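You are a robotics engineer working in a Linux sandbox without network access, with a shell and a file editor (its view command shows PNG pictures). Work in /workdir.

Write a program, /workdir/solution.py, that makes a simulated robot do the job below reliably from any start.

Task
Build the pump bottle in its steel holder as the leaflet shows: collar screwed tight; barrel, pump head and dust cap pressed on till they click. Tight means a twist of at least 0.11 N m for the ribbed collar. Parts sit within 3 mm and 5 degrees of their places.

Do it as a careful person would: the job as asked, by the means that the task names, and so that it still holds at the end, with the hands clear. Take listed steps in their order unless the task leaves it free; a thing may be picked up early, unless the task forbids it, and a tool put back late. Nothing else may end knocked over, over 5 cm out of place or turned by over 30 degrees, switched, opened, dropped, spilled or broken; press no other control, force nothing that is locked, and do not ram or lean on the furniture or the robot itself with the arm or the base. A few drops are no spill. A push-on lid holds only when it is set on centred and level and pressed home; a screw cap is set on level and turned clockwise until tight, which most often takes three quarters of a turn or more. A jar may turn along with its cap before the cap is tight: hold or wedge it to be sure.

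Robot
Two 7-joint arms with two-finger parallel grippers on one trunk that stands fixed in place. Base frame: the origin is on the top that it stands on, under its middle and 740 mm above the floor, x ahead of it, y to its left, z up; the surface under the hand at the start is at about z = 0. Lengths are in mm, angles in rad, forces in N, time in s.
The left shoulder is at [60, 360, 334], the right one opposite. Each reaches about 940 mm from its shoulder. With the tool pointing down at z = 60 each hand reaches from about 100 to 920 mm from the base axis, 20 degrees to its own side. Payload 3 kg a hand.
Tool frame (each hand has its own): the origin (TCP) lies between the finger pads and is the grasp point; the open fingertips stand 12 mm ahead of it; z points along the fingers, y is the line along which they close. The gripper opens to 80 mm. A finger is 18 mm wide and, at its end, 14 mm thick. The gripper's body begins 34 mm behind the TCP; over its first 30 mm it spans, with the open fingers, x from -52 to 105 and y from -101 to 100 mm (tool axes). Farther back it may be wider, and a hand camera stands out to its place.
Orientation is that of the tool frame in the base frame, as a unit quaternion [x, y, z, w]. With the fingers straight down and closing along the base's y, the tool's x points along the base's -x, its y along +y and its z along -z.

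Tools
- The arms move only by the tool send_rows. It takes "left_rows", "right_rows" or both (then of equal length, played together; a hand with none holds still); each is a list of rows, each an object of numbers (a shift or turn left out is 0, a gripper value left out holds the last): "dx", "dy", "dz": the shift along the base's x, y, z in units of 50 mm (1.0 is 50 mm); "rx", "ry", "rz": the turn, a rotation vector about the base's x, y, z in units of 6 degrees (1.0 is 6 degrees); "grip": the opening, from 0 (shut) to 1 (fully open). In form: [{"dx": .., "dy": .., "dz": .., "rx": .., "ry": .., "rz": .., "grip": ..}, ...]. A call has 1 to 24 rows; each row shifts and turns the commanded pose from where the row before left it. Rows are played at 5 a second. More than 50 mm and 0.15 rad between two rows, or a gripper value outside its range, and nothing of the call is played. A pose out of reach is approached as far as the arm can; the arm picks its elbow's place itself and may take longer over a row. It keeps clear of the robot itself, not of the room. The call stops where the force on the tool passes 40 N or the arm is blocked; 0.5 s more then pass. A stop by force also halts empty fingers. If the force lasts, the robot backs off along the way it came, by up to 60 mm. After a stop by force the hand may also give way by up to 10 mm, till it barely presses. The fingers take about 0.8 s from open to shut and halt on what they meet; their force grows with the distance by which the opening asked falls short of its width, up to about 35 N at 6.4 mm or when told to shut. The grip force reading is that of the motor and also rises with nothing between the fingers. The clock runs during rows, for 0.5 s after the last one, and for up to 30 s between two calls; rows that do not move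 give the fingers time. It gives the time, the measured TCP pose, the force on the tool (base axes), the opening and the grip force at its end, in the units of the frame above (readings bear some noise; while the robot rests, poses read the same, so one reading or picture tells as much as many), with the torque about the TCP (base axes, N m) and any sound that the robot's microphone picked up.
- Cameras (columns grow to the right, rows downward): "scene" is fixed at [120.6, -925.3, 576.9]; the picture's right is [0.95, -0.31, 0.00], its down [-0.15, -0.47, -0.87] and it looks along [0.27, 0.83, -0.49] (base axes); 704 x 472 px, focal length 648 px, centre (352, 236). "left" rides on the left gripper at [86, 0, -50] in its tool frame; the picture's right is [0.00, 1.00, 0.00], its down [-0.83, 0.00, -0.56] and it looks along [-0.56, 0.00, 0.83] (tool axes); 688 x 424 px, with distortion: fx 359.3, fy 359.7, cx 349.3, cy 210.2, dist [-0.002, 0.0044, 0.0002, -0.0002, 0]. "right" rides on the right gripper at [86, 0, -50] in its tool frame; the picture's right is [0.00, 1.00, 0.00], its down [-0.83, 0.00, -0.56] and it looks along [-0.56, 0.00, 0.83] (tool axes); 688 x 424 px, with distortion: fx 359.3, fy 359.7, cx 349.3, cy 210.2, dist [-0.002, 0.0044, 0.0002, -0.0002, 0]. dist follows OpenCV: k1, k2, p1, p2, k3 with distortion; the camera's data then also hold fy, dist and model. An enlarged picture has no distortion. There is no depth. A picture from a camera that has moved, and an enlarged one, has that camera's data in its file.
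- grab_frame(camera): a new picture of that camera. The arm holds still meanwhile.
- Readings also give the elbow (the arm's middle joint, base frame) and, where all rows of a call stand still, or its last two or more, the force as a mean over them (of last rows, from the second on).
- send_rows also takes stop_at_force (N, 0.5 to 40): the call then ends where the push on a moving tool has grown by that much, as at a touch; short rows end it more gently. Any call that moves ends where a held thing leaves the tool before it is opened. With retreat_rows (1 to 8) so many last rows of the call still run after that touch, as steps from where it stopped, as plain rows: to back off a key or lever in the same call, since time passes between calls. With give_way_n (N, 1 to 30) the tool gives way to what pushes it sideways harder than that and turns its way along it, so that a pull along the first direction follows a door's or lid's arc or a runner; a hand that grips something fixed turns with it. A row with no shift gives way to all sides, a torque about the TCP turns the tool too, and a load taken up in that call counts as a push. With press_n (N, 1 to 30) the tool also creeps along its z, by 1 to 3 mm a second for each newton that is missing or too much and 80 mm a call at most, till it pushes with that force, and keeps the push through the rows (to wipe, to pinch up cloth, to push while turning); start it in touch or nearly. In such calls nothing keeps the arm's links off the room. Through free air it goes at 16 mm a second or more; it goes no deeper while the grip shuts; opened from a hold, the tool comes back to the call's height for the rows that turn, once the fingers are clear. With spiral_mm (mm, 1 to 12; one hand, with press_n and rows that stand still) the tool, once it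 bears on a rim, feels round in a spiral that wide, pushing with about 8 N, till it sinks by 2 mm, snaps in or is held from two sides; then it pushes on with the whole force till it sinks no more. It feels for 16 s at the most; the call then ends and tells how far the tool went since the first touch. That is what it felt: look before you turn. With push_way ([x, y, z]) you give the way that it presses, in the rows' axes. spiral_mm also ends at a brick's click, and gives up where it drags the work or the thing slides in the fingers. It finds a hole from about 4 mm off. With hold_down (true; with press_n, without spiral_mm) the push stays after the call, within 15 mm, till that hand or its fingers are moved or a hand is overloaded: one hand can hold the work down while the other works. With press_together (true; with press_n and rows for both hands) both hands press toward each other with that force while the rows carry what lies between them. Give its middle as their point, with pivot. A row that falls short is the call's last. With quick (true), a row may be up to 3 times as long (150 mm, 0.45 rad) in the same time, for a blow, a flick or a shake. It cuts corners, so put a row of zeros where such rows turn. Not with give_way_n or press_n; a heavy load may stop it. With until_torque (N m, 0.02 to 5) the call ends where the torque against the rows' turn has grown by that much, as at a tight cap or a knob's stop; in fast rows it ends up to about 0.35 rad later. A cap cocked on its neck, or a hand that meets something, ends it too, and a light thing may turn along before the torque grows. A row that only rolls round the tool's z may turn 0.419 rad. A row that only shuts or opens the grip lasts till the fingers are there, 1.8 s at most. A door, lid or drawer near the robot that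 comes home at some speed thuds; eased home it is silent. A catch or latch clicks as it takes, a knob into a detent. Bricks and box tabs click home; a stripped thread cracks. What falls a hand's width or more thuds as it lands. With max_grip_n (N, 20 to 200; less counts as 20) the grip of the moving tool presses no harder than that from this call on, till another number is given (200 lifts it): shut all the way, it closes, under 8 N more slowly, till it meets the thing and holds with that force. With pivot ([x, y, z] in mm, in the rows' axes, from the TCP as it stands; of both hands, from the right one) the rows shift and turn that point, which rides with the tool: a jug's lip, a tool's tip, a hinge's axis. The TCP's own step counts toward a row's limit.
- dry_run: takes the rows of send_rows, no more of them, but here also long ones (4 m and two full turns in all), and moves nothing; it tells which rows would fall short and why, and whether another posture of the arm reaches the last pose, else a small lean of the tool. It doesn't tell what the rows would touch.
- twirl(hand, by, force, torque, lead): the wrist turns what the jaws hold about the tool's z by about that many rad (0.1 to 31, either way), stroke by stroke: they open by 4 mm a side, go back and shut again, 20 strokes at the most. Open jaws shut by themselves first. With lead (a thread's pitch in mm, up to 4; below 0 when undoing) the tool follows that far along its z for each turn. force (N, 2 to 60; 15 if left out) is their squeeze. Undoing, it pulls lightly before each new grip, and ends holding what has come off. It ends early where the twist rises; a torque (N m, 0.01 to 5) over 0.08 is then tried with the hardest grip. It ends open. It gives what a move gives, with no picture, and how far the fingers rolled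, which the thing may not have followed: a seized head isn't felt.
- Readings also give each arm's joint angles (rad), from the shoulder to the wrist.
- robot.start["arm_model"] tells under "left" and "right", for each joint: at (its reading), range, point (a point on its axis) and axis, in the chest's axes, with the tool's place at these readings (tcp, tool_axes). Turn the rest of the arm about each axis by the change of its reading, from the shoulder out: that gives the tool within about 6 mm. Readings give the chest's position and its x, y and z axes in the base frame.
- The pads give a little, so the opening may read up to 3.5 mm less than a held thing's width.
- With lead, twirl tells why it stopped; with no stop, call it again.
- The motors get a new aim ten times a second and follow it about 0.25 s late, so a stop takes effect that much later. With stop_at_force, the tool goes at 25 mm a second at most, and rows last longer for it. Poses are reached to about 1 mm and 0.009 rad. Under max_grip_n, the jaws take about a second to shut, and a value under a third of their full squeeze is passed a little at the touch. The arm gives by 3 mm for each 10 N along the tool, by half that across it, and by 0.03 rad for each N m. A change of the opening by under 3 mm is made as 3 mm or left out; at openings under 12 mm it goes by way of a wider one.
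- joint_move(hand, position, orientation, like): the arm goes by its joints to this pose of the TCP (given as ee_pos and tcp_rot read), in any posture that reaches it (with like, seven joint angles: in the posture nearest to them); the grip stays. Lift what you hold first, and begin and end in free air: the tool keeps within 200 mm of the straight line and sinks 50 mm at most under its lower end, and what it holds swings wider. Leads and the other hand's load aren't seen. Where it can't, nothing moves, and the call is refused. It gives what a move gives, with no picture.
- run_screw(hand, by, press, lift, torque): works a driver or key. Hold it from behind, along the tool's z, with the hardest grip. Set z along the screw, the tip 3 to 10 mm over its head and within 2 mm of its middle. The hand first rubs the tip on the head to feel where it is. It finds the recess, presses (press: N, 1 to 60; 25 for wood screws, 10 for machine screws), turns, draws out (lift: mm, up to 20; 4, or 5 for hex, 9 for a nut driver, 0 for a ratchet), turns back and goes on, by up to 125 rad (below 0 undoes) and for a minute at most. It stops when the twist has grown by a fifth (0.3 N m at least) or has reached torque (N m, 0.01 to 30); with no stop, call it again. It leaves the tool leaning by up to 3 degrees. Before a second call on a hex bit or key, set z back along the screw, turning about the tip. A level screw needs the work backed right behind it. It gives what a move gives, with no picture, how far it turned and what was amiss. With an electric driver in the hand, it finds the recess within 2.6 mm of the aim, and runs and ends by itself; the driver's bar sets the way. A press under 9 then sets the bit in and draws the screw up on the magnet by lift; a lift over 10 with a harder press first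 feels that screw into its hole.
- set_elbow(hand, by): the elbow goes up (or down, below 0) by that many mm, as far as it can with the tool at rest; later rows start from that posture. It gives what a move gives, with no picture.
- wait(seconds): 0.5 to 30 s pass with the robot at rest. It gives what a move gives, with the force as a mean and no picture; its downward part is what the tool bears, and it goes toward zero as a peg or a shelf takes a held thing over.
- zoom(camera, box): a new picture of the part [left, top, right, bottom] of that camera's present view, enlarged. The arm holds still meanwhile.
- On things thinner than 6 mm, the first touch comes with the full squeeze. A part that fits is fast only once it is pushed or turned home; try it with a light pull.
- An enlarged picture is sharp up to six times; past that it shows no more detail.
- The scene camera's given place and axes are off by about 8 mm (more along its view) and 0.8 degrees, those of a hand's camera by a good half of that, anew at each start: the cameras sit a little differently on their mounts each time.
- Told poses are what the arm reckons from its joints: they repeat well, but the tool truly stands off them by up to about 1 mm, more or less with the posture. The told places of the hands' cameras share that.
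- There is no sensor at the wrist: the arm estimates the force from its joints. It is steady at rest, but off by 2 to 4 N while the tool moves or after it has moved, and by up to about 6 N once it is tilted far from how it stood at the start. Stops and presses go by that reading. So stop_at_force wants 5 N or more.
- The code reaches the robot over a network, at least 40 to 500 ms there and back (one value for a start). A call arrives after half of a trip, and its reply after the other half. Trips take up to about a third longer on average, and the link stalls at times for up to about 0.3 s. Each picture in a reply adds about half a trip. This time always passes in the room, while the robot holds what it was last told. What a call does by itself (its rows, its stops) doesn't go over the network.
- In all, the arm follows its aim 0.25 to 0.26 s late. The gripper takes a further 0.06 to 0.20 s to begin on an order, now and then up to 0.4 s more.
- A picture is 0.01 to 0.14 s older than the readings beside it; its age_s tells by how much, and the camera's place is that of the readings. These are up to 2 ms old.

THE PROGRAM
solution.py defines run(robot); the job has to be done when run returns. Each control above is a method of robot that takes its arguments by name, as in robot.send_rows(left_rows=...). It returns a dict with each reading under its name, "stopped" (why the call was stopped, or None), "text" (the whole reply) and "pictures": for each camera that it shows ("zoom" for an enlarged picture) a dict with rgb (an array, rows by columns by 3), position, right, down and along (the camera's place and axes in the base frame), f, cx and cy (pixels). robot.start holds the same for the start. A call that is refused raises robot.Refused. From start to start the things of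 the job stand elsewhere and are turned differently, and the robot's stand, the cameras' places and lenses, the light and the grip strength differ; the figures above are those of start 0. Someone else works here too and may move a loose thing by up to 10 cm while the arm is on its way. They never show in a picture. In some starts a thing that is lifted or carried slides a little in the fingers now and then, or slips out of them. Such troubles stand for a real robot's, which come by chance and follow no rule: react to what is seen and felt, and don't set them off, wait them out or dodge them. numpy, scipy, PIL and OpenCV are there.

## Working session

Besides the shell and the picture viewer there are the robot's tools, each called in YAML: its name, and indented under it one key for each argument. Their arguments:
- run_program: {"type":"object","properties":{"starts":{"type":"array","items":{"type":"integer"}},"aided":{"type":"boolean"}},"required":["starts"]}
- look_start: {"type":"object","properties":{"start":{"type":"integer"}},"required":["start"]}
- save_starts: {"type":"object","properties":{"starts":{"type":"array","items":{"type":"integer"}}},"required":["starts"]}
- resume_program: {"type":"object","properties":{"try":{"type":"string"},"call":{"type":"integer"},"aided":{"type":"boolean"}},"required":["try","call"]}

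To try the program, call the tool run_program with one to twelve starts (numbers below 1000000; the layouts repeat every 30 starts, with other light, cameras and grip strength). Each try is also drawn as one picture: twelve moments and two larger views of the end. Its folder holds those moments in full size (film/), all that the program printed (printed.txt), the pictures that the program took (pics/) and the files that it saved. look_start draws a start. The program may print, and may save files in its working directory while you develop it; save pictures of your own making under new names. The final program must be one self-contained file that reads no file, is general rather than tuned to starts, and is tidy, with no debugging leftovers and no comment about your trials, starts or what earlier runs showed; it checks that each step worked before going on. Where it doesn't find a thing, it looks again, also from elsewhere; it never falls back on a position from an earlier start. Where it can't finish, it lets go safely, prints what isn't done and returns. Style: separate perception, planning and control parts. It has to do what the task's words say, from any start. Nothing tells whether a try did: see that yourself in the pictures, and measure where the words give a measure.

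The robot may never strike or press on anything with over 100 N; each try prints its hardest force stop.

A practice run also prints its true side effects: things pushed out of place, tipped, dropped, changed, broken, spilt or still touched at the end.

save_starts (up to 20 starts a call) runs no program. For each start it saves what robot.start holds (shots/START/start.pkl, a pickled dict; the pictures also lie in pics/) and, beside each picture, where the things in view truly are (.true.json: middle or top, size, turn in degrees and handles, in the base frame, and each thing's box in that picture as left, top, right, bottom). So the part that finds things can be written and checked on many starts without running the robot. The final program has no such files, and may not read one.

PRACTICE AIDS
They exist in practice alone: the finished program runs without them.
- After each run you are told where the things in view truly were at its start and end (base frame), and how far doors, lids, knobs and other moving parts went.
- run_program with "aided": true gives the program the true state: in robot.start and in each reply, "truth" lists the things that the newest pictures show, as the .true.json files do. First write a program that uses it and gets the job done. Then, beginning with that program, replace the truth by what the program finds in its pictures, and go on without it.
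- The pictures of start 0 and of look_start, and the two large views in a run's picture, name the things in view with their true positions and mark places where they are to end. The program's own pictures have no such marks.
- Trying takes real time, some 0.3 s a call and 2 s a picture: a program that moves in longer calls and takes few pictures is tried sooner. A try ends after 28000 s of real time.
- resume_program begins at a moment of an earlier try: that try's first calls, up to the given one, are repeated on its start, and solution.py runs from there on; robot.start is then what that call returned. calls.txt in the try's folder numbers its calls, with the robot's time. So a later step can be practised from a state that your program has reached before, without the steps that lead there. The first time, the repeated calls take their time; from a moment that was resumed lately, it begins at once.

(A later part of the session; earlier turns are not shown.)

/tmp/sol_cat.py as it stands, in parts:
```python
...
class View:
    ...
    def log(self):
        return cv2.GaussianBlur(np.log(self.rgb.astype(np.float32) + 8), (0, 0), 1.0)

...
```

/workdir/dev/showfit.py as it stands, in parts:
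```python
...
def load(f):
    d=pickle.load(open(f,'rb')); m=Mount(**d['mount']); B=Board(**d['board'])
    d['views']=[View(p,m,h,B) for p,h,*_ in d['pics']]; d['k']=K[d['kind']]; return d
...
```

```bash
cd /workdir; cut -c1-300 runs/031_start9/out.txt | sed -n '/-- pump/,$p' | head -12;  n=$(grep -m1 -- '-- pump' runs/031_start9/out.txt | awk '{print $4}'); sed -n "$n,+65p" runs/031_start9/log.txt | cut -c1-330 | sed 's/left hand would fall short//; s/right hand would fall short//'
```

```text
-- pump call 201 clock 251.4 real 364
   #17 258 examine pump [ 282.75 -418.12    9.  ] d [-0.41  0.52  0.38] l0.0 s0.33 x0.63 err [-0.25 -1.12  0.1 ]
   #18 300 examine pump [ 282.22 -417.22    9.  ] d [-0.52  0.9   0.  ] l0.0 s0.26 x0.93 err [-0.78 -0.22  0.1 ]
Setback: the pump cannot be reached.
   survey [ 2.26  0.55 -1.91] [-0.19  0.24 -0.22] [ 0.   -0.01] hol [ 326 -225   18] l0 s0.46 foo [ 326 -226   33] l0 s0.47 pis [ 326 -227   50] l0 s0.50 bar [ 328 -229   82] l0 s0.20 col [ 366 -427   21] l0 s0.23 hea [ 464 -217   23] l1 s0.45 rin [ 322 -340   16] l3 s0.19 pum [ 283 -417   32] l3 s0
   #19 362 examine barrel [ 327.77 -228.66   37.24] d [ 1.38 -1.99 -1.26] l0.0 s0.22 x0.75 err [ 0.77 -1.66 -0.76]
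-- pump call 362 clock 399.3 real 513
   #20 411 examine pump [ 282.08 -416.97    9.  ] d [-0.69  1.75 -0.34] l0.0 s0.26 x0.94 err [-0.92  0.03  0.1 ]
   #21 453 examine pump [ 281.99 -417.      9.  ] d [-0.1  -0.03  0.  ] l0.0 s0.26 x0.95 err [-1.01 -0.    0.1 ]
Setback: the pump cannot be reached.
   survey [ 2.26  0.55 -1.91] [-0.19  0.24 -0.22] [ 0.   -0.01] hol [ 326 -225   18] l0 s0.46 foo [ 326 -226   33] l0 s0.47 pis [ 326 -227   50] l0 s0.50 bar [ 328 -229   82] l0 s0.22 col [ 366 -425   23] l2 s0.24 hea [ 464 -217   23] l1 s0.48 rin [ 322 -341   15] l2 s0.18 pum [ 283 -417   32] l3 s0
   #22 513 examine barrel [ 327.65 -228.77   37.6 ] d [ 1.26 -2.1  -0.9 ] l0.0 s0.24 x0.71 err [ 0.65 -1.77 -0.4 ]
201 251.4 0/1 zoom left 0  [ 317.9 -235.4  178.5] 45.9 0.1 0.2 [1.0, 0.1, 0.0] 0.0  
202 251.4 1/1 dry_run left 3  [ 317.9 -235.4  178.5] 45.9 0.1 0.2 [1.0, 0.1, 0.0] 0.0  
203 255.7 0/2 send_rows left 6  [ 298.3 -401.9  125.2] 45.6 19.9 -0.0 [2.2, -0.1, 0.1] 0.0  
204 255.7 0/1 zoom left 0  [ 298.3 -401.9  125.2] 45.6 19.9 -0.0 [2.2, -0.1, 0.1] 0.0  
205 255.7 0/0 dry_run left 5  [ 298.3 -401.9  125.2] 45.6 19.9 -0.0 [2.2, -0.1, 0.1] 0.0  [':row 2, 3, 4, 5 (row 2: the arm would meet the other arm; short by 1.0 mm and 0.087 rad; no clear posture reaches the last pose from here; it do']
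206 255.7 0/0 dry_run left 5  [ 298.3 -401.9  125.2] 45.6 19.9 -0.0 [2.2, -0.1, 0.1] 0.0  [':row 2, 3, 4, 5 (row 2: the arm is stretched; short by 2.0 mm and 0.087 rad; no clear posture reaches the last pose from here; it does with the ']
207 255.7 0/0 dry_run left 6  [ 298.3 -401.9  125.2] 45.6 19.9 -0.0 [2.2, -0.1, 0.1] 0.0  [':row 3, 4, 5, 6 (row 3: the arm is stretched; short by 3.0 mm and 0.646 rad; no clear posture reaches the last pose from here; it does with the ']
208 255.7 0/0 dry_run left 6  [ 298.3 -401.9  125.2] 45.6 19.9 -0.0 [2.2, -0.1, 0.1] 0.0  [':row 2, 3, 4, 5, 6 (row 2: the arm is stretched; short by 2.0 mm and 0.087 rad; no clear posture reaches the last pose from here; it does with t']
209 255.7 0/0 dry_run left 7  [ 298.3 -401.9  125.2] 45.6 19.9 -0.0 [2.2, -0.1, 0.1] 0.0  [':row 3, 4, 5, 6, 7 (row 3: the arm is stretched; short by 3.0 mm and 0.628 rad; no clear posture reaches the last pose from here; it does with t']
210 255.7 0/0 dry_run left 7  [ 298.3 -401.9  125.2] 45.6 19.9 -0.0 [2.2, -0.1, 0.1] 0.0  [':row 2, 3, 4, 5, 6, 7 (row 2: the arm is stretched; short by 1.0 mm and 0.087 rad; no clear posture reaches the last pose from here; it does wit']
211 255.7 0/0 dry_run left 7  [ 298.3 -401.9  125.2] 45.6 19.9 -0.0 [2.2, -0.1, 0.1] 0.0  [':row 2, 3, 4, 5, 6, 7 (row 2: the arm would meet the other arm; short by 2.0 mm and 0.611 rad; no clear posture reaches the last pose from here;']
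212 255.7 0/0 dry_run left 7  [ 298.3 -401.9  125.2] 45.6 19.9 -0.0 [2.2, -0.1, 0.1] 0.0  [':row 2, 3, 4, 5, 6, 7 (row 2: the arm would meet the other arm; short by 1.0 mm and 0.436 rad; no clear posture reaches the last pose from here;']
213 255.7 0/0 dry_run left 7  [ 298.3 -401.9  125.2] 45.6 19.9 -0.0 [2.2, -0.1, 0.1] 0.0  [':row 3, 4, 6, 7 (row 3: the arm is stretched; short by 5.0 mm and 0.436 rad; no clear posture reaches the last pose from here; it does with the ']
214 255.7 0/1 dry_run left 7  [ 298.3 -401.9  125.2] 45.6 19.9 -0.0 [2.2, -0.1, 0.1] 0.0  [':row 2, 3, 4, 5, 6, 7 (row 2: joint 7 at its end (1 is at the shoulder); short by 48.0 mm and 0.0 rad; no clear posture reaches the last pose fr']
215 255.7 0/0 dry_run left 6  [ 298.3 -401.9  125.2] 45.6 19.9 -0.0 [2.2, -0.1, 0.1] 0.0  [':row 2, 3, 4, 5, 6 (row 2: the arm would meet the other arm; short by 0.0 mm and 0.07 rad; another posture of the arm reaches the last pose)']
216 255.7 0/0 dry_run left 6  [ 298.3 -401.9  125.2] 45.6 19.9 -0.0 [2.2, -0.1, 0.1] 0.0  [':row 3, 4, 5, 6 (row 3: the arm would meet the other arm; short by 1.0 mm and 0.14 rad; another posture of the arm reaches the last pose)']
217 255.7 0/0 dry_run left 5  [ 298.3 -401.9  125.2] 45.6 19.9 -0.0 [2.2, -0.1, 0.1] 0.0  [':row 3, 4, 5 (row 3: the arm would meet the other arm; short by 18.0 mm and 0.698 rad; no clear posture reaches the last pose from here; it does']
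218 255.7 0/0 dry_run left 5  [ 298.3 -401.9  125.2] 45.6 19.9 -0.0 [2.2, -0.1, 0.1] 0.0  [':row 3, 4, 5 (row 3: the arm would meet the other arm; short by 1.0 mm and 0.087 rad; no clear posture reaches the last pose from here; it does ']
219 255.7 0/0 dry_run left 5  [ 298.3 -401.9  125.2] 45.6 19.9 -0.0 [2.2, -0.1, 0.1] 0.0  [':row 2, 3, 4, 5 (row 2: the arm would meet the other arm; short by 1.0 mm and 0.07 rad; no clear posture reaches the last pose from here; it doe']
220 255.7 0/0 dry_run left 5  [ 298.3 -401.9  125.2] 45.6 19.9 -0.0 [2.2, -0.1, 0.1] 0.0  [':row 3, 4, 5 (row 3: the arm is stretched; short by 7.0 mm and 0.471 rad; no clear posture reaches the last pose from here; it does with the too']
221 255.7 0/1 dry_run left 7  [ 298.3 -401.9  125.2] 45.6 19.9 -0.0 [2.2, -0.1, 0.1] 0.0  [':row 3, 4, 5, 6 (row 3: the arm would meet the other arm; short by 1.0 mm and 0.454 rad; another posture of the arm reaches the last pose)']
222 255.7 0/1 dry_run left 7  [ 298.3 -401.9  125.2] 45.6 19.9 -0.0 [2.2, -0.1, 0.1] 0.0  [':row 3, 4, 5 (row 3: the arm is stretched; short by 2.0 mm and 0.628 rad; another posture of the arm reaches the last pose)']
223 255.7 0/0 dry_run left 7  [ 298.3 -401.9  125.2] 45.6 19.9 -0.0 [2.2, -0.1, 0.1] 0.0  [':row 2, 3, 4, 5, 6, 7 (row 2: the arm would meet the other arm; short by 3.0 mm and 0.611 rad; another posture of the arm reaches the last pose)']
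224 255.7 0/0 dry_run left 7  [ 298.3 -401.9  125.2] 45.6 19.9 -0.0 [2.2, -0.1, 0.1] 0.0  [':row 2, 3, 4, 5, 6, 7 (row 2: the arm would meet the other arm; short by 2.0 mm and 0.471 rad; another posture of the arm reaches the last pose)']
225 255.7 0/0 dry_run left 6  [ 298.3 -401.9  125.2] 45.6 19.9 -0.0 [2.2, -0.1, 0.1] 0.0  [':row 3, 4, 5, 6 (row 3: the arm would meet the other arm; short by 8.0 mm and 0.471 rad; no clear posture reaches the last pose from here; it do']
226 255.7 0/0 dry_run left 6  [ 298.3 -401.9  125.2] 45.6 19.9 -0.0 [2.2, -0.1, 0.1] 0.0  [':row 3, 4, 5, 6 (row 3: the arm is stretched; short by 5.0 mm and 0.646 rad; no clear posture reaches the last pose from here; it does with the ']
227 255.7 0/0 dry_run left 7  [ 298.3 -401.9  125.2] 45.6 19.9 -0.0 [2.2, -0.1, 0.1] 0.0  [':row 3, 4, 5, 6, 7 (row 3: the arm is stretched; short by 8.0 mm and 0.576 rad; no clear posture reaches the last pose from here; it does with t']
228 255.7 0/1 dry_run left 7  [ 298.3 -401.9  125.2] 45.6 19.9 -0.0 [2.2, -0.1, 0.1] 0.0  [':row 2, 3, 4, 5, 6, 7 (row 2: the arm is stretched; short by 1.0 mm and 0.07 rad; no clear posture reaches the last pose from here; it does with']
229 255.7 0/0 dry_run left 7  [ 298.3 -401.9  125.2] 45.6 19.9 -0.0 [2.2, -0.1, 0.1] 0.0  [':row 2, 3, 4, 5, 6, 7 (row 2: the arm would meet the other arm; short by 9.0 mm and 0.611 rad; no clear posture reaches the last pose from here;']
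230 255.7 0/0 dry_run left 7  [ 298.3 -401.9  125.2] 45.6 19.9 -0.0 [2.2, -0.1, 0.1] 0.0  [':row 2, 3, 4, 5, 6, 7 (row 2: the arm would meet the other arm; short by 3.0 mm and 0.419 rad; no clear posture reaches the last pose from here;']
231 255.7 0/0 dry_run left 7  [ 298.3 -401.9  125.2] 45.6 19.9 -0.0 [2.2, -0.1, 0.1] 0.0  [':row 3, 4, 6, 7 (row 3: the arm is stretched; short by 13.0 mm and 0.489 rad; another posture of the arm reaches the last pose)']
232 255.7 0/1 dry_run left 7  [ 298.3 -401.9  125.2] 45.6 19.9 -0.0 [2.2, -0.1, 0.1] 0.0  [':row 2, 3, 4, 5, 6, 7 (row 2: joint 7 at its end (1 is at the shoulder); short by 73.0 mm and 0.0 rad; another posture of the arm reaches the la']
233 255.7 0/0 dry_run left 6  [ 298.3 -401.9  125.2] 45.6 19.9 -0.0 [2.2, -0.1, 0.1] 0.0  [':row 3, 4, 5 (row 3: the arm would meet the other arm; short by 14.0 mm and 0.611 rad; another posture of the arm reaches the last pose)']
234 255.7 0/0 dry_run left 6  [ 298.3 -401.9  125.2] 45.6 19.9 -0.0 [2.2, -0.1, 0.1] 0.0  [':row 4 (row 4: the arm would meet the other arm; short by 14.0 mm and 0.663 rad; another posture of the arm reaches the last pose)']
235 255.7 2/1 dry_run left 4  [ 298.3 -401.9  125.2] 45.6 19.9 -0.0 [2.2, -0.1, 0.1] 0.0  
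236 264.9 0/1 send_rows left 7  [ 297.5 -401.7  339.5] 45.7 20.0 -0.2 [2.4, 0.1, -0.3] 0.0  
237 268.2 0/2 joint_move left 0  [429.4 360.5 419.5] 10.1 0.0 -0.1 [-0.1, -1.0, 2.6] 0.0  
238 268.2 0/0 dry_run right 6  [ 401.3 -752.6  419.7] -49.0 0.1 -0.0 [-0.1, -0.6, -0.7] 80.0  
239 273.1 0/3 send_rows right 18  [ 319.5 -190.8  106.7] -79.2 -14.9 0.2 [0.9, -0.2, -0.5] 80.0  
240 273.1 0/1 zoom right 0  [ 319.5 -190.8  106.7] -79.2 -14.9 0.2 [0.9, -0.2, -0.5] 80.0  
241 273.1 0/0 dry_run right 9  [ 319.5 -190.8  106.7] -79.2 -14.9 0.2 [0.9, -0.2, -0.5] 80.0  
242 274.8 0/1 send_rows right 3  [ 319.2 -190.4  166.9] -79.0 -14.7 0.1 [-0.5, 0.7, -0.1] 80.0  
243 280.2 0/3 send_rows right 24  [ 356.6 -181.3  166.2] 102.4 -15.1 -0.1 [-1.8, 0.5, -2.0] 80.0  
244 283.8 0/2 send_rows right 15  [ 380.3 -175.1  166.6] -138.9 -15.2 -0.3 [-1.7, 0.6, -1.0] 80.0  
245 284.7 0/1 send_rows right 2  [ 382.2 -176.6  139.2] -139.5 -15.0 0.2 [-1.6, -0.1, -1.8] 80.0  
246 284.7 0/1 zoom right 0  [ 382.2 -176.6  139.2] -139.5 -15.0 0.2 [-1.6, -0.1, -1.8] 80.0  
247 284.7 0/0 dry_run right 4  [ 382.2 -176.6  139.2] -139.5 -15.0 0.2 [-1.6, -0.1, -1.8] 80.0  
248 287.4 0/1 send_rows right 9  [ 396.2 -250.8  138.8] 160.4 -15.1 0.1 [-0.2, -0.1, -1.6] 80.0  
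249 287.4 0/1 zoom right 0  [ 396.2 -250.8  138.8] 160.4 -15.1 0.1 [-0.2, -0.1, -1.6] 80.0  
250 287.4 0/0 dry_run right 4  [ 396.2 -250.8  138.8] 160.4 -15.1 0.1 [-0.2, -0.1, -1.6] 80.0  
251 290.3 0/1 send_rows right 9  [ 347.6 -346.8  182. ] 100.4 -14.8 -0.4 [-2.1, -0.2, -0.4] 80.0  
252 290.3 0/1 zoom right 0  [ 347.6 -346.8  182. ] 100.4 -14.8 -0.4 [-2.1, -0.2, -0.4] 80.0  
253 290.3 4/2 dry_run right 3  [ 347.6 -346.8  182. ] 100.4 -14.8 -0.4 [-2.1, -0.2, -0.4] 80.0  
254 296.1 0/1 send_rows right 5  [ 290.7 -452.4  119.8] 100.5 -15.2 0.2 [-3.4, -0.2, -0.7] 80.0  
255 296.1 0/1 zoom right 0  [ 290.7 -452.4  119.8] 100.5 -15.2 0.2 [-3.4, -0.2, -0.7] 80.0  
256 296.1 0/0 dry_run right 4  [ 290.7 -452.4  119.8] 100.5 -15.2 0.2 [-3.4, -0.2, -0.7] 80.0  
257 298.8 0/1 send_rows right 9  [ 317.3 -429.4  119.7] 160.7 -15.0 -0.1 [-0.7, -0.3, -2.0] 80.0  
258 298.8 0/1 zoom right 0  [ 317.3 -429.4  119.7] 160.7 -15.0 -0.1 [-0.7, -0.3, -2.0] 80.0  
259 303.3 3/2 send_rows right 1  [ 317.4 -429.5  119.6] 160.3 -14.9 -0.2 [-0.9, -0.5, -2.0] 38.8  
260 303.3 0/0 dry_run right 8  [ 317.4 -429.5  119.6] 160.3 -14.9 -0.2 [-0.9, -0.5, -2.0] 38.8  [':row 4, 5, 6, 7, 8 (row 4: joint 4 at its end (1 is at the shoulder); short by 8.0 mm and 0.506 rad; another posture of the arm reaches the las']
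261 303.3 0/0 dry_run right 8  [ 317.4 -429.5  119.6] 160.3 -14.9 -0.2 [-0.9, -0.5, -2.0] 38.8  [':row 4, 5, 6, 7, 8 (row 4: joint 2, 4 at its end (1 is at the shoulder); short by 4.0 mm and 0.192 rad; another posture of the arm reaches the ']
262 303.3 0/0 dry_run right 8  [ 317.4 -429.5  119.6] 160.3 -14.9 -0.2 [-0.9, -0.5, -2.0] 38.8  [":row 3, 4, 5, 6, 7, 8 (row 3: the arm would meet the robot's body; short by 3.0 mm and 0.209 rad; another posture of the arm reaches the last p"]
263 303.3 0/0 dry_run right 8  [ 317.4 -429.5  119.6] 160.3 -14.9 -0.2 [-0.9, -0.5, -2.0] 38.8  [":row 4, 5, 6, 7, 8 (row 4: the arm would meet the robot's body; short by 5.0 mm and 0.471 rad; another posture of the arm reaches the last pose"]
264 304.8 0/0 send_rows right 1  [ 317.4 -429.5  119.6] 160.3 -14.9 -0.2 [-0.9, -0.3, -2.0] 38.8  
265 304.8 0/0 dry_run right 7  [ 317.4 -429.5  119.6] 160.3 -14.9 -0.2 [-0.9, -0.3, -2.0] 38.8  [':row 3, 4, 5, 6, 7 (row 3: joint 4 at its end (1 is at the shoulder); short by 2.0 mm and 0.07 rad; another posture of the arm reaches the last']
266 304.8 0/0 dry_run right 7  [ 317.4 -429.5  119.6] 160.3 -14.9 -0.2 [-0.9, -0.3, -2.0] 38.8  [':row 4, 5, 6, 7 (row 4: joint 2, 4 at its end (1 is at the shoulder); short by 8.0 mm and 0.419 rad; another posture of the arm reaches the las']
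```

```bash
cd /workdir; sed -n "267,310p" runs/031_start9/log.txt | cut -c1-300 | sed 's/left hand would fall short//; s/right hand would fall short//; s/(1 is at the shoulder)//; s/another posture of the arm reaches/AP/; s/no clear posture reaches/NC/' | awk '{$2="";$3="";print}' | cut -c1-200;  python - <<'E'
import pickle
S=pickle.load(open('/workdir/shots/9/start.pkl','rb'))
print(S['arm_model']['right']['range'])
E
```

```text
267   dry_run right 8 [ 317.4 -429.5 119.6] 160.3 -14.9 -0.2 [-0.9, -0.3, -2.0] 38.8 [":row 3, 4, 5, 6, 7, 8 (row 3: the arm would meet the robot's body; short by 4.0 mm and 0.314 rad; AP the last p"]
268   dry_run right 8 [ 317.4 -429.5 119.6] 160.3 -14.9 -0.2 [-0.9, -0.3, -2.0] 38.8 [":row 4, 5, 6, 7, 8 (row 4: the arm would meet the robot's body; short by 7.0 mm and 0.663 rad; AP the last pose"]
269   send_rows right 1 [ 317.4 -429.5 119.6] 160.3 -14.9 -0.2 [-0.8, -0.3, -2.0] 38.8
270   dry_run right 7 [ 317.4 -429.5 119.6] 160.3 -14.9 -0.2 [-0.8, -0.3, -2.0] 38.8 [':row 4, 5, 6, 7 (row 4: joint 4 at its end ; short by 12.0 mm and 0.576 rad; AP the last ']
271   dry_run right 7 [ 317.4 -429.5 119.6] 160.3 -14.9 -0.2 [-0.8, -0.3, -2.0] 38.8 [':row 4, 5, 6, 7 (row 4: joint 2, 4 at its end ; short by 6.0 mm and 0.244 rad; AP the las']
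272   send_rows right 1 [ 317.4 -429.5 119.6] 160.3 -14.9 -0.2 [-0.9, -0.4, -2.0] 38.8
273   dry_run right 6 [ 317.4 -429.5 119.6] 160.3 -14.9 -0.2 [-0.9, -0.4, -2.0] 38.8 [':row 3, 4, 5, 6 (row 3: joint 4 at its end ; short by 6.0 mm and 0.227 rad; AP the last p']
274   dry_run right 6 [ 317.4 -429.5 119.6] 160.3 -14.9 -0.2 [-0.9, -0.4, -2.0] 38.8 [':row 4, 5, 6 (row 4: joint 2, 4 at its end ; short by 13.0 mm and 0.646 rad; AP the last ']
275   dry_run right 4 [ 317.4 -429.5 119.6] 160.3 -14.9 -0.2 [-0.9, -0.4, -2.0] 38.8
276   send_rows right 7 [ 316.9 -429.3 339.1] 160.4 -14.7 -0.1 [-0.9, -0.1, -0.9] 38.8
277   joint_move right 0 [ 401.4 -752.6 419.7] -49.0 0.1 -0.0 [-1.5, 0.3, -1.8] 38.8
278   send_rows left 1 [430. 360. 419.3] 10.1 0.0 -0.1 [0.3, -0.7, 3.0] 38.0
279   dry_run left 8 [430. 360. 419.3] 10.1 0.0 -0.1 [0.3, -0.7, 3.0] 38.0 [':row 6, 7 (row 6: the arm would meet the other arm; short by 43.0 mm and 0.14 rad; AP the last pose)']
280   dry_run left 8 [430. 360. 419.3] 10.1 0.0 -0.1 [0.3, -0.7, 3.0] 38.0 [':row 6, 7, 8 (row 6: the arm would meet the other arm; short by 40.0 mm and 0.14 rad; AP the last pose)']
281   dry_run left 8 [430. 360. 419.3] 10.1 0.0 -0.1 [0.3, -0.7, 3.0] 38.0 [":row 4, 5, 6, 7, 8 (row 4: the arm would meet the robot's body; short by 97.0 mm and 0.401 rad; AP the last pose"]
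282   dry_run left 8 [430. 360. 419.3] 10.1 0.0 -0.1 [0.3, -0.7, 3.0] 38.0 [":row 4, 5, 6, 7, 8 (row 4: the arm would meet the robot's body; short by 93.0 mm and 0.401 rad; AP the last pose"]
283   send_rows left 1 [430. 360. 419.3] 10.1 0.0 -0.1 [0.3, -0.8, 3.0] 38.0
284   dry_run left 8 [430. 360. 419.3] 10.1 0.0 -0.1 [0.3, -0.8, 3.0] 38.0 [':row 6, 7 (row 6: the arm would meet the other arm; short by 40.0 mm and 0.122 rad; AP the last pose)']
285   dry_run left 8 [430. 360. 419.3] 10.1 0.0 -0.1 [0.3, -0.8, 3.0] 38.0 [':row 6, 7, 8 (row 6: the arm would meet the other arm; short by 51.0 mm and 0.157 rad; AP the last pose)']
286   send_rows left 1 [430. 360. 419.3] 10.1 0.0 -0.1 [0.3, -0.8, 3.1] 38.0
287   dry_run left 8 [430. 360. 419.3] 10.1 0.0 -0.1 [0.3, -0.8, 3.1] 38.0 [':row 6, 7 (row 6: the arm would meet the other arm; short by 52.0 mm and 0.122 rad; AP the last pose)']
288   dry_run left 8 [430. 360. 419.3] 10.1 0.0 -0.1 [0.3, -0.8, 3.1] 38.0 [':row 6, 7, 8 (row 6: the arm would meet the other arm; short by 62.0 mm and 0.157 rad; AP the last pose)']
289   send_rows left 1 [430. 360. 419.3] 10.1 0.0 -0.1 [0.3, -0.8, 3.0] 38.0
290   dry_run left 8 [430. 360. 419.3] 10.1 0.0 -0.1 [0.3, -0.8, 3.0] 38.0 [':row 6, 7 (row 6: the arm would meet the other arm; short by 54.0 mm and 0.105 rad; AP the last pose)']
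291   dry_run left 8 [430. 360. 419.3] 10.1 0.0 -0.1 [0.3, -0.8, 3.0] 38.0 [':row 6, 7, 8 (row 6: the arm would meet the other arm; short by 62.0 mm and 0.14 rad; AP the last pose)']
292   dry_run right 5 [ 401.4 -752.4 420. ] -49.0 0.0 0.0 [-1.5, 0.4, -1.8] 38.8
293   send_rows right 13 [ 285.5 -439.5 124.8] -79.1 20.0 0.1 [-2.7, -0.1, -0.3] 38.8
294   zoom right 0 [ 285.5 -439.5 124.8] -79.1 20.0 0.1 [-2.7, -0.1, -0.3] 38.8
295   dry_run right 7 [ 285.5 -439.5 124.8] -79.1 20.0 0.1 [-2.7, -0.1, -0.3] 38.8 [':row 4, 5, 6 (row 4: joint 2, 4 at its end ; short by 2.0 mm and 0.454 rad; AP the last p']
296   dry_run right 7 [ 285.5 -439.5 124.8] -79.1 20.0 0.1 [-2.7, -0.1, -0.3] 38.8
297   send_rows right 4 [ 285.2 -438.8 220.4] -79.1 19.8 0.1 [-1.5, 0.3, -1.5] 38.8
298   send_rows right 24 [ 290.6 -453.7 220.8] 100.8 -14.8 -0.1 [-2.9, -0.2, -1.2] 38.8
299   send_rows right 6 [ 289.8 -453.5 120.4] 100.6 -14.8 -0.1 [-2.1, -0.7, -1.7] 38.8
300   zoom right 0 [ 289.8 -453.5 120.4] 100.6 -14.8 -0.1 [-2.1, -0.7, -1.7] 38.8
301   send_rows right 1 [ 289.3 -453.7 120.1] 100.7 -14.8 -0.1 [-2.1, -0.5, -1.3] 38.8
302   dry_run right 8 [ 289.3 -453.7 120.1] 100.7 -14.8 -0.1 [-2.1, -0.5, -1.3] 38.8 [':row 2, 3, 4, 5, 6, 7, 8 (row 2: joint 4 at its end ; short by 4.0 mm and 0.209 rad; AP t']
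303   dry_run right 8 [ 289.3 -453.7 120.1] 100.7 -14.8 -0.1 [-2.1, -0.5, -1.3] 38.8 [':row 3, 4, 5, 6, 7, 8 (row 3: joint 2, 4 at its end ; short by 8.0 mm and 0.628 rad; AP t']
304   dry_run right 8 [ 289.3 -453.7 120.1] 100.7 -14.8 -0.1 [-2.1, -0.5, -1.3] 38.8 [':row 3, 4, 5, 6, 7, 8 (row 3: joint 4, 7 at its end ; short by 5.0 mm and 0.297 rad; AP t']
305   dry_run right 8 [ 289.3 -453.7 120.1] 100.7 -14.8 -0.1 [-2.1, -0.5, -1.3] 38.8 [':row 3, 4, 5, 6, 7, 8 (row 3: joint 4, 7 at its end ; short by 2.0 mm and 0.122 rad; AP t']
306   send_rows right 1 [ 289.3 -453.7 120.1] 100.7 -14.8 -0.1 [-2.1, -0.6, -1.3] 38.8
307   dry_run right 7 [ 289.3 -453.7 120.1] 100.7 -14.8 -0.1 [-2.1, -0.6, -1.3] 38.8 [':row 2, 3, 4, 5, 6, 7 (row 2: joint 4 at its end ; short by 6.0 mm and 0.279 rad; AP the ']
308   dry_run right 7 [ 289.3 -453.7 120.1] 100.7 -14.8 -0.1 [-2.1, -0.6, -1.3] 38.8 [':row 3, 4, 5, 6, 7 (row 3: joint 2, 4 at its end ; short by 12.0 mm and 0.716 rad; AP the']
309   dry_run right 8 [ 289.3 -453.7 120.1] 100.7 -14.8 -0.1 [-2.1, -0.6, -1.3] 38.8 [':row 3, 4, 5, 6, 7, 8 (row 3: joint 4, 7 at its end ; short by 6.0 mm and 0.419 rad; AP t']
310   dry_run right 8 [ 289.3 -453.7 120.1] 100.7 -14.8 -0.1 [-2.1, -0.6, -1.3] 38.8 [':row 3, 4, 5, 6, 7, 8 (row 3: joint 4, 7 at its end ; short by 3.0 mm and 0.209 rad; AP t']
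[[-2.86234, 2.86234], [-1.72788, 1.72788], [-2.86234, 2.86234], [0.10472, 3.03687], [-2.86234, 2.86234], [-0.57596, 3.12414], [-3.64774, 2.07694]]
```

```bash
cd /workdir; cut -c1-200 runs/031_start16/out.txt | sed -n '/-- collar/,$p' | head -14;  n=$(ls runs/031_start16/state_tighten* | head -1 | sed 's/.*_//; s/.pkl//'); echo $n; grep -n "Setback" runs/031_start16/out.txt | head -2; awk -v n=${n:-300} '$1>n-8 && $1<n+45' runs/031_start16/log.txt | cut -c1-300 | sed 's/left hand would fall short//; s/right hand would fall short//; s/(1 is at the shoulder)//; s/another posture of the arm reaches/AP/; s/no clear posture reaches/NC/' | awk '{$2="";$3="";print}' | cut -c1-200
```

```text
-- collar call 296 clock 378.2 real 487
   #22 302 examine collar [ 263.47 -241.01    9.  ] d [-0.59 -0.03  0.46] l0.0 s0.42 x0.75 err [-0.53 -0.01 -0.05]
   #23 307 still collar [ 263.35 -241.09    9.  ] d [-0.12 -0.08  0.  ] l0.0 s0.41 x0.00 err [-0.65 -0.09 -0.05]
   #24 319 still pump [ 179.94 -225.81  107.43] d [ 0.22 -0.19  0.  ] l0.0 s0.42 x0.00 err [-0.06  0.19  0.53]
   #25 320 load collar [ 180.1 -226.3  206.8] d [ 0.09  0.28 -0.  ] l0.6 s0.45 x0.45 err [-0.79 -0.36 -0.25]
    330 gap 0.6006473756569193 [ 0.25 -0.15  0.6 ]
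    347 stroke 270.0 [ 180.3 -225.8  134.7] [ 1.3  4.3 13.6]
    358 stroke 270.0 [ 180.3 -226.8  133. ] [ 0.3  1.6 13. ]
    368 stroke 20.0 [ 180.6 -227.5  132.9] [ 0.7  1.5 14.5]
Setback: the left hand finds no way.
   survey [ 4.54 -3.93 -3.69] [0.01 0.02 0.22] [-0.01  0.02] hol [ 180 -223   18] l0 s0.34 hea [403 -14  22] l1 s0.46 rin [ 222 -190   16] l2 s0.25 cap [ 356 -269   26] l2 s0.23 foo [ 179 -224   33] l
Setback: the left hand finds no way.
   survey [ 4.54 -3.93 -3.69] [0.01 0.02 0.22] [-0.01  0.02] hol [ 180 -223   18] l0 s0.34 hea [403 -14  22] l1 s0.46 rin [ 222 -190   16] l2 s0.25 cap [ 356 -269   26] l2 s0.23 foo [ 179 -224   33] l
Setback: the left hand finds no way.

2:Setback: the left hand did not get through: None.
50:Setback: the left hand finds no way.
293   zoom left 0 [ 179.7 -212.6 225.2] -88.9 -0.2 -0.1 [0.7, -0.1, -1.5] 27.8
294   dry_run left 4 [ 179.7 -212.6 225.2] -88.9 -0.2 -0.1 [0.7, -0.1, -1.5] 27.8
295   send_rows left 13 [ 192. -225.1 225.1] -178.7 0.1 -0.2 [2.4, 0.0, -1.0] 27.8
296   zoom left 0 [ 192. -225.1 225.1] -178.7 0.1 -0.2 [2.4, 0.0, -1.0] 27.8
297   dry_run left 3 [ 192. -225.1 225.1] -178.7 0.1 -0.2 [2.4, 0.0, -1.0] 27.8
298   send_rows left 5 [ 275.3 -240.9 114.9] -178.7 -0.1 0.3 [0.3, -0.1, 0.1] 27.8
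299   zoom left 0 [ 275.3 -240.9 114.9] -178.7 -0.1 0.3 [0.3, -0.1, 0.1] 27.8
300   dry_run left 4 [ 275.3 -240.9 114.9] -178.7 -0.1 0.3 [0.3, -0.1, 0.1] 27.8
301   send_rows left 9 [ 283.1 -271.4 109.1] 120.9 -15.0 0.1 [1.6, 0.9, -2.1] 27.8
302   zoom left 0 [ 283.1 -271.4 109.1] 120.9 -15.0 0.1 [1.6, 0.9, -2.1] 27.8
303   send_rows left 1 [ 283. -271.6 109. ] 121.1 -15.0 0.1 [1.6, -0.5, -3.0] 53.6
304   dry_run left 4 [ 283. -271.6 109. ] 121.1 -15.0 0.1 [1.6, -0.5, -3.0] 53.6
305   send_rows left 5 [ 263.6 -241.1 91.1] 140.8 -0.3 -0.0 [0.2, -0.2, -1.2] 53.6
306   send_rows left 2 [ 263.3 -241.5 70.6] 140.8 0.3 0.1 [1.4, -2.2, -0.8] 53.6
307   zoom left 0 [ 263.3 -241.5 70.6] 140.8 0.3 0.1 [1.4, -2.2, -0.8] 53.6
308   send_rows left 1 [ 263.2 -241.5 67.1] 140.8 0.2 0.2 [-0.5, -1.3, -2.5] 53.6
309   send_rows left 2 [ 263.3 -240.1 62.5] 140.8 0.2 0.2 [1.4, -2.1, -1.1] 53.6
310   send_rows left 2 [ 263.7 -240.9 59.1] 140.8 0.2 0.2 [0.1, -0.6, 0.6] 53.6
311   send_rows left 9 {'stop_at_force': 8.0} [ 264.5 -241.6 25.8] 140.8 0.3 0.1 [1.2, -1.6, -0.5] 53.6
312   send_rows left 1 [ 264.4 -241.6 25.9] 140.8 0.3 0.1 [1.1, -1.6, -0.5] 39.4
313   send_rows left 2 [ 263.8 -241.3 51. ] 140.8 0.2 0.2 [0.9, 1.3, -0.7] 39.4
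314   dry_run left 6 [ 263.8 -241.3 51. ] 140.8 0.2 0.2 [0.9, 1.3, -0.7] 39.4 [':row 5, 6 (row 5: the arm would meet the other arm; short by 97.0 mm and 0.0 rad; AP the last pose)']
315   dry_run left 8 [ 263.8 -241.3 51. ] 140.8 0.2 0.2 [0.9, 1.3, -0.7] 39.4 [':row 7, 8 (row 7: the arm would meet the other arm; short by 96.0 mm and 0.0 rad; AP the last pose)']
316   dry_run left 5 [ 263.8 -241.3 51. ] 140.8 0.2 0.2 [0.9, 1.3, -0.7] 39.4
317   send_rows left 4 [ 263.4 -241. 131.3] 140.8 0.3 0.0 [-0.2, 1.7, -0.7] 39.4
318   send_rows left 9 [ 181.1 -226.3 223.7] -159.0 0.2 -0.4 [0.4, 1.2, -1.3] 39.4
319   zoom left 0 [ 181.1 -226.3 223.7] -159.0 0.2 -0.4 [0.4, 1.2, -1.3] 39.4
320   zoom left 0 [ 181.1 -226.3 223.7] -159.0 0.2 -0.4 [0.4, 1.2, -1.3] 39.4
321   send_rows left 3 [ 180.3 -224.9 192.8] -159.1 0.3 0.1 [1.7, 0.7, -0.3] 39.4
322   send_rows left 1 [ 181.2 -224.6 185.2] -159.1 0.3 0.1 [1.1, 1.0, -0.5] 39.4
323   send_rows left 2 [ 180.8 -226. 182.2] -159.1 0.3 0.1 [-0.7, -1.2, -0.4] 39.4
324   send_rows left 2 [ 181.1 -224.3 177.7] -159.1 0.3 0.1 [-1.9, -0.7, -1.5] 39.4
325   send_rows left 2 [ 180.2 -225.6 173.8] -159.1 0.3 0.1 [-0.2, -1.8, -1.5] 39.4
326   send_rows left 1 [ 180.9 -224.9 185.4] -159.1 0.3 0.1 [1.0, -0.8, 0.2] 39.4
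327   send_rows left 2 [ 180.1 -225.9 181.5] -159.1 0.3 0.1 [1.5, -1.0, -0.1] 39.4
328   send_rows left 2 [ 181. -225.1 177.3] -159.1 0.3 0.1 [1.3, -0.3, -2.8] 39.4
329   send_rows left 23 {'stop_at_force': 7.0} [ 181. -225.3 137.1] -159.1 0.2 -0.1 [2.1, 0.2, -0.9] 39.4 stopped in row 23 (left hand): the force on the tool changed
330   send_rows left 3 {'stop_at_force': 7.0} [ 181. -225.4 137. ] -159.1 0.2 -0.1 [1.9, 0.0, -0.5] 39.4 stopped in row 3 (left hand): the force on the tool changed
331   send_rows left 1 [ 180.9 -225.4 137.1] -159.1 0.5 0.3 [1.1, -0.4, -1.2] 54.5
332   send_rows left 2 [ 180.8 -224.9 170.9] -159.1 0.5 0.3 [1.7, -0.6, -1.2] 54.5
333   send_rows left 1 [ 180.9 -224.9 170.8] -159.1 0.5 0.3 [1.7, -0.7, -1.3] 54.5
334   send_rows left 1 [ 180.1 -225.6 176.6] -159.1 -0.2 -0.2 [0.1, 0.8, -1.8] 54.5
335   send_rows left 1 [ 179.7 -226.1 172.4] -159.1 -0.1 -0.1 [-0.7, -1.5, 0.2] 54.5
336   send_rows left 2 [ 179.5 -225.7 167.7] -159.1 -0.1 -0.1 [0.3, -1.2, -1.6] 54.5
337   send_rows left 2 [ 179.6 -225.7 164.1] -159.1 -0.1 -0.1 [1.8, -1.5, -1.1] 54.5
338   dry_run left 7 [ 179.6 -225.7 164.1] -159.1 -0.1 -0.1 [1.8, -1.5, -1.1] 54.5 [":row 7 (row 7: the arm would meet the robot's body; short by 0.0 mm and 0.768 rad; AP the last pose)"]
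339   dry_run left 6 [ 179.6 -225.7 164.1] -159.1 -0.1 -0.1 [1.8, -1.5, -1.1] 54.5
340   send_rows left 24 [ 179.6 -226. 164.4] 19.7 -0.1 -0.1 [1.5, -0.2, -0.2] 54.5
341   send_rows left 6 [ 179.8 -225.5 164.3] 66.3 -0.1 -0.1 [0.5, -0.8, -2.1] 54.5
342   send_rows left 7 {'stop_at_force': 8.0} [ 179.4 -225.5 138.3] 66.1 -0.1 -0.2 [0.0, -1.6, -1.2] 54.5
343   dry_run left 7 [ 179.4 -225.5 138.3] 66.1 -0.1 -0.2 [0.0, -1.6, -1.2] 54.5
344   send_rows left 1 [ 179.5 -225.5 138.4] 66.1 -0.2 -0.1 [0.0, -1.6, -1.1] 39.4ls: cannot access 'runs/031_start16/state_tighten*': No such file or directory
```

```bash
cd /workdir; cat > dev/lg.sh <<'E'
#!/bin/bash
# lg.sh run from to [width]
awk -v a=$2 -v b=$3 '$1>=a && $1<=b' /workdir/runs/$1/log.txt | sed 's/left hand would fall short//; s/right hand would fall short//; s/(1 is at the shoulder)//; s/another posture of the arm reaches.*/AP/; s/no clear posture reaches.*/NC/; s/the arm would meet the/X/; s/send_rows/sr/; s/stop_at_force/F/; s/the force on the tool changed/touch/' | awk '{$2="";$3="";print}' | cut -c1-${4:-170}
E
chmod +x dev/lg.sh; dev/lg.sh 031_start16 366 400; echo; head -3 runs/031_start16/out.txt | cut -c1-200;  dev/lg.sh 031_start16 20 50
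```

```text
366   sr left 1 [ 179.8 -225. 133.8] 66.1 -0.2 -0.1 [0.7, -1.2, -2.5] 39.4
367   sr left 6 {'press_n': 15} [ 180.3 -227.3 133. ] 66.1 0.1 -0.2 [-0.1, 0.6, 13.9] 39.4
368   sr left 3 {'press_n': 15} [ 180.6 -227.5 132.9] 46.4 -0.0 -0.3 [0.7, 1.5, 14.5] 39.4
369   sr left 8 {'press_n': 2} [ 179.7 -226. 133.2] 46.2 -0.2 -0.3 [1.5, -1.5, 2.8] 39.4
370   sr left 1 [ 179.3 -226. 132.8] 46.2 -0.2 -0.5 [1.4, -1.0, 1.1] 54.2
371   sr left 3 [ 179.8 -224.5 182.1] 46.3 -0.2 -0.3 [1.8, -1.2, -1.8] 54.2
372   dry_run left 7 [ 179.8 -224.5 182.1] 46.3 -0.2 -0.3 [1.8, -1.2, -1.8] 54.2 [':row 1, 2, 3, 4 (row 1: X other arm; short by 61.0 mm and 0.0 rad; AP
373   dry_run left 7 [ 179.8 -224.5 182.1] 46.3 -0.2 -0.3 [1.8, -1.2, -1.8] 54.2 [':row 1, 2, 3, 4 (row 1: X other arm; short by 50.0 mm and 0.0 rad; AP
374   dry_run left 8 [ 179.8 -224.5 182.1] 46.3 -0.2 -0.3 [1.8, -1.2, -1.8] 54.2 [':row 1, 2, 3, 4, 5 (row 1: X other arm; short by 101.0 mm and 0.0 rad; AP
375   dry_run left 8 [ 179.8 -224.5 182.1] 46.3 -0.2 -0.3 [1.8, -1.2, -1.8] 54.2 [':row 1, 2, 3, 4 (row 1: X other arm; short by 50.0 mm and 0.0 rad; AP
376   dry_run left 9 [ 179.8 -224.5 182.1] 46.3 -0.2 -0.3 [1.8, -1.2, -1.8] 54.2 [':row 1, 2, 3, 4, 5, 6 (row 1: X other arm; short by 101.0 mm and 0.0 rad; AP
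377   dry_run left 8 [ 179.8 -224.5 182.1] 46.3 -0.2 -0.3 [1.8, -1.2, -1.8] 54.2 [':row 1, 2, 3, 4, 5, 6, 7, 8 (row 1: X other arm; short by 50.0 mm and 0.0 rad; AP
378   dry_run left 9 [ 179.8 -224.5 182.1] 46.3 -0.2 -0.3 [1.8, -1.2, -1.8] 54.2 [':row 1, 2, 3, 4, 5, 6, 7, 8, 9 (row 1: X other arm; short by 101.0 mm and 0.0 rad; AP
379   dry_run left 7 [ 179.8 -224.5 182.1] 46.3 -0.2 -0.3 [1.8, -1.2, -1.8] 54.2 [':row 1, 2, 3, 4, 5, 6, 7 (row 1: X other arm; short by 61.0 mm and 0.0 rad; AP
380   dry_run left 6 [ 179.8 -224.5 182.1] 46.3 -0.2 -0.3 [1.8, -1.2, -1.8] 54.2 [':row 1, 2, 3, 4, 5, 6 (row 1: X other arm; short by 61.0 mm and 0.0 rad; AP
381   dry_run left 9 [ 179.8 -224.5 182.1] 46.3 -0.2 -0.3 [1.8, -1.2, -1.8] 54.2 [':row 1, 2, 3, 4, 5 (row 1: X other arm; short by 61.0 mm and 0.0 rad; AP
382   dry_run left 7 [ 179.8 -224.5 182.1] 46.3 -0.2 -0.3 [1.8, -1.2, -1.8] 54.2 [':row 1, 2, 3, 4, 5, 6, 7 (row 1: X other arm; short by 50.0 mm and 0.0 rad; AP
383   dry_run left 8 [ 179.8 -224.5 182.1] 46.3 -0.2 -0.3 [1.8, -1.2, -1.8] 54.2 [':row 1, 2, 3, 4, 5, 6, 7, 8 (row 1: X other arm; short by 101.0 mm and 0.0 rad; AP
384   dry_run left 7 [ 179.8 -224.5 182.1] 46.3 -0.2 -0.3 [1.8, -1.2, -1.8] 54.2 [':row 1, 2, 3, 4, 5, 6, 7 (row 1: X other arm; short by 61.0 mm and 0.0 rad; AP
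385   dry_run left 7 [ 179.8 -224.5 182.1] 46.3 -0.2 -0.3 [1.8, -1.2, -1.8] 54.2 [':row 1, 2, 3, 4, 5, 6, 7 (row 1: X other arm; short by 61.0 mm and 0.0 rad; AP
386   dry_run left 6 [ 179.8 -224.5 182.1] 46.3 -0.2 -0.3 [1.8, -1.2, -1.8] 54.2 [':row 1, 2, 3, 4 (row 1: X other arm; short by 50.0 mm and 0.0 rad; AP
387   dry_run left 7 [ 179.8 -224.5 182.1] 46.3 -0.2 -0.3 [1.8, -1.2, -1.8] 54.2 [':row 1, 2, 3, 4 (row 1: X other arm; short by 101.0 mm and 0.0 rad; AP
388   dry_run left 10 [ 179.8 -224.5 182.1] 46.3 -0.2 -0.3 [1.8, -1.2, -1.8] 54.2 [':row 1, 2, 3, 4, 5, 6, 7, 8, 9, 10 (row 1: X other arm; short by 61.0 mm and 0.0 rad; 
389   dry_run left 7 [ 179.8 -224.5 182.1] 46.3 -0.2 -0.3 [1.8, -1.2, -1.8] 54.2 [':row 1, 2, 3, 4, 5, 6, 7 (row 1: X other arm; short by 61.0 mm and 0.0 rad; AP
390   dry_run left 8 [ 179.8 -224.5 182.1] 46.3 -0.2 -0.3 [1.8, -1.2, -1.8] 54.2 [':row 1, 2, 3, 4, 5, 6, 7, 8 (row 1: X other arm; short by 61.0 mm and 0.0 rad; AP
391   dry_run left 7 [ 179.8 -224.5 182.1] 46.3 -0.2 -0.3 [1.8, -1.2, -1.8] 54.2 [':row 1, 2, 3, 4, 5, 6, 7 (row 1: X other arm; short by 61.0 mm and 0.0 rad; AP
392   dry_run left 7 [ 179.8 -224.5 182.1] 46.3 -0.2 -0.3 [1.8, -1.2, -1.8] 54.2 [':row 1, 2, 3, 4 (row 1: X other arm; short by 50.0 mm and 0.0 rad; AP
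393   dry_run left 8 [ 179.8 -224.5 182.1] 46.3 -0.2 -0.3 [1.8, -1.2, -1.8] 54.2 [':row 1, 2, 3, 4, 5 (row 1: X other arm; short by 101.0 mm and 0.0 rad; AP
394   dry_run left 6 [ 179.8 -224.5 182.1] 46.3 -0.2 -0.3 [1.8, -1.2, -1.8] 54.2 [':row 1, 2, 3, 4 (row 1: X other arm; short by 61.0 mm and 0.0 rad; AP
395   sr right 1 [-238. -786.1 419.8] -125.1 -0.2 -0.2 [0.7, -1.9, -0.5] 80.0
396   sr left 1 [ 179.9 -224.6 181.8] 46.2 -0.2 -0.3 [1.8, -1.3, -1.6] 66.4
397   sr left 6 [ 179.8 -225.3 241.4] 46.3 -0.2 -0.3 [-0.3, -0.2, 0.0] 66.4 ['left hand out of reach, approached as far as the arm can:row 4 (row 4: X other arm; short by
398   sr left 3 [ 180. -225.3 241.2] 46.3 -0.2 -0.3 [-0.4, -0.1, 0.0] 66.4 ['left hand out of reach, approached as far as the arm can:row 1 (row 1: X other arm; short by 
399   sr left 1 [ 180. -225.3 241.2] 46.3 -0.2 -0.3 [-0.3, -0.2, -0.1] 80.0
400   dry_run left 3 [ 180. -225.3 241.2] 46.3 -0.2 -0.3 [-0.3, -0.2, -0.1] 80.0 [':row 1, 2, 3 (row 1: X other arm; short by 160.0 mm and 0.0 rad; NC

   survey [ 4.52 -3.57 -3.3 ] [-0.06 -0.01  0.28] [-0.02  0.03] hol [ 180 -223   18] l0 s0.00 foo [ 275 -169   24] l1 s0.41 pis [157 -60  16] l4 s0.44 col [ 264 -241   20] l1 s0.20 hea [403 -14  23] l
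Setback: the left hand did not get through: None.
   survey [ 4.54 -3.93 -3.69] [0.01 0.02 0.22] [-0.01  0.02] hol [ 180 -223   18] l0 s0.34 foo [ 275 -169   23] l1 s0.41 pis [157 -60  16] l3 s0.44 col [ 264 -241   20] l0 s0.21 hea [403 -14  22] l1 s
20   dry_run left 3 [266.5 -88.4 290.4] -79.9 0.0 0.0 [1.0, -0.4, 0.0] 80.0
21   sr left 5 [291.5 -15.4 322.3] -90.0 29.9 -0.1 [0.5, -1.4, -2.1] 80.0
22   grab_frame left 0 [291.5 -15.4 322.3] -90.0 29.9 -0.1 [0.5, -1.4, -2.1] 80.0
23   dry_run left 4 [291.5 -15.4 322.3] -90.0 29.9 -0.1 [0.5, -1.4, -2.1] 80.0
24   sr left 12 [362. 87.2 343.5] -170.0 15.2 0.1 [0.6, -0.8, -0.8] 80.0
25   grab_frame left 0 [362. 87.2 343.5] -170.0 15.2 0.1 [0.6, -0.8, -0.8] 80.0
26   dry_run left 4 [362. 87.2 343.5] -170.0 15.2 0.1 [0.6, -0.8, -0.8] 80.0
27   sr left 7 [ 377. -136.4 337.2] -149.9 10.1 -0.1 [-0.9, 0.5, -0.3] 80.0
28   grab_frame left 0 [ 377. -136.4 337.2] -149.9 10.1 -0.1 [-0.9, 0.5, -0.3] 80.0
29   joint_move right 0 [-238.5 -785.5 420. ] -125.2 -0.2 -0.2 [1.2, -1.9, 1.4] 80.0
30   dry_run left 4 [ 376.8 -136.4 337. ] -150.0 10.1 0.1 [-0.3, 0.3, -0.6] 80.0
31   sr left 9 [ 190.7 -217.2 113.5] -149.9 0.2 -0.2 [1.2, -0.7, -0.5] 80.0
32   zoom left 0 [ 190.7 -217.2 113.5] -149.9 0.2 -0.2 [1.2, -0.7, -0.5] 80.0
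33   dry_run left 4 [ 190.7 -217.2 113.5] -149.9 0.2 -0.2 [1.2, -0.7, -0.5] 80.0
34   sr left 9 [ 179.7 -186.7 105.9] -89.6 -15.4 0.0 [-2.1, 0.6, -1.4] 80.0
35   zoom left 0 [ 179.7 -186.7 105.9] -89.6 -15.4 0.0 [-2.1, 0.6, -1.4] 80.0
36   dry_run left 5 [ 179.7 -186.7 105.9] -89.6 -15.4 0.0 [-2.1, 0.6, -1.4] 80.0
37   sr left 14 [ 188.7 -202.6 108.3] -50.2 0.1 -0.2 [0.3, -0.4, -2.9] 80.0 ["left hand out of reach, approached as far as the arm can:row 8 (row 8: X robot's body; short
38   sr left 7 [ 188.7 -202.6 108.4] -50.3 0.1 -0.2 [0.2, -0.4, -2.9] 80.0 ["left hand out of reach, approached as far as the arm can:row 1 (row 1: X robot's body; short 
39   sr right 1 [-238. -786.1 419.8] -125.1 -0.2 -0.2 [1.2, -1.4, 1.7] 80.0
40   sr left 1 [ 188.7 -202.6 108.3] -50.3 0.1 -0.2 [0.3, -0.4, -2.9] 80.0
41   sr left 6 [ 188.2 -202.3 218.4] -50.3 0.1 -0.2 [-1.9, -0.1, 0.4] 80.0
42   sr left 1 [ 188.6 -202.5 217.9] -50.3 0.1 -0.2 [-1.7, 0.4, 0.8] 80.0
43   dry_run left 3 [ 188.6 -202.5 217.9] -50.3 0.1 -0.2 [-1.7, 0.4, 0.8] 80.0
44   sr left 5 [ 189.1 -202. 340.6] -50.3 0.0 -0.3 [-1.2, 0.3, -1.0] 80.0
45   joint_move left 0 [ 330.5 -169.9 479.9] 0.2 25.0 -0.1 [0.4, 0.7, -1.8] 80.0
46   grab_frame left 0 [ 330.5 -169.9 479.9] 0.2 25.0 -0.1 [0.4, 0.7, -1.8] 80.0
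47   dry_run left 4 [ 330.5 -169.9 479.9] 0.2 25.0 -0.1 [0.4, 0.7, -1.8] 80.0
48   sr left 9 [225.2 78.9 315.9] -0.2 15.1 -0.1 [1.1, -0.3, -2.0] 80.0
49   grab_frame left 0 [225.2 78.9 315.9] -0.2 15.1 -0.1 [1.1, -0.3, -2.0] 80.0
50   dry_run left 4 [225.2 78.9 315.9] -0.2 15.1 -0.1 [1.1, -0.3, -2.0] 80.0
```

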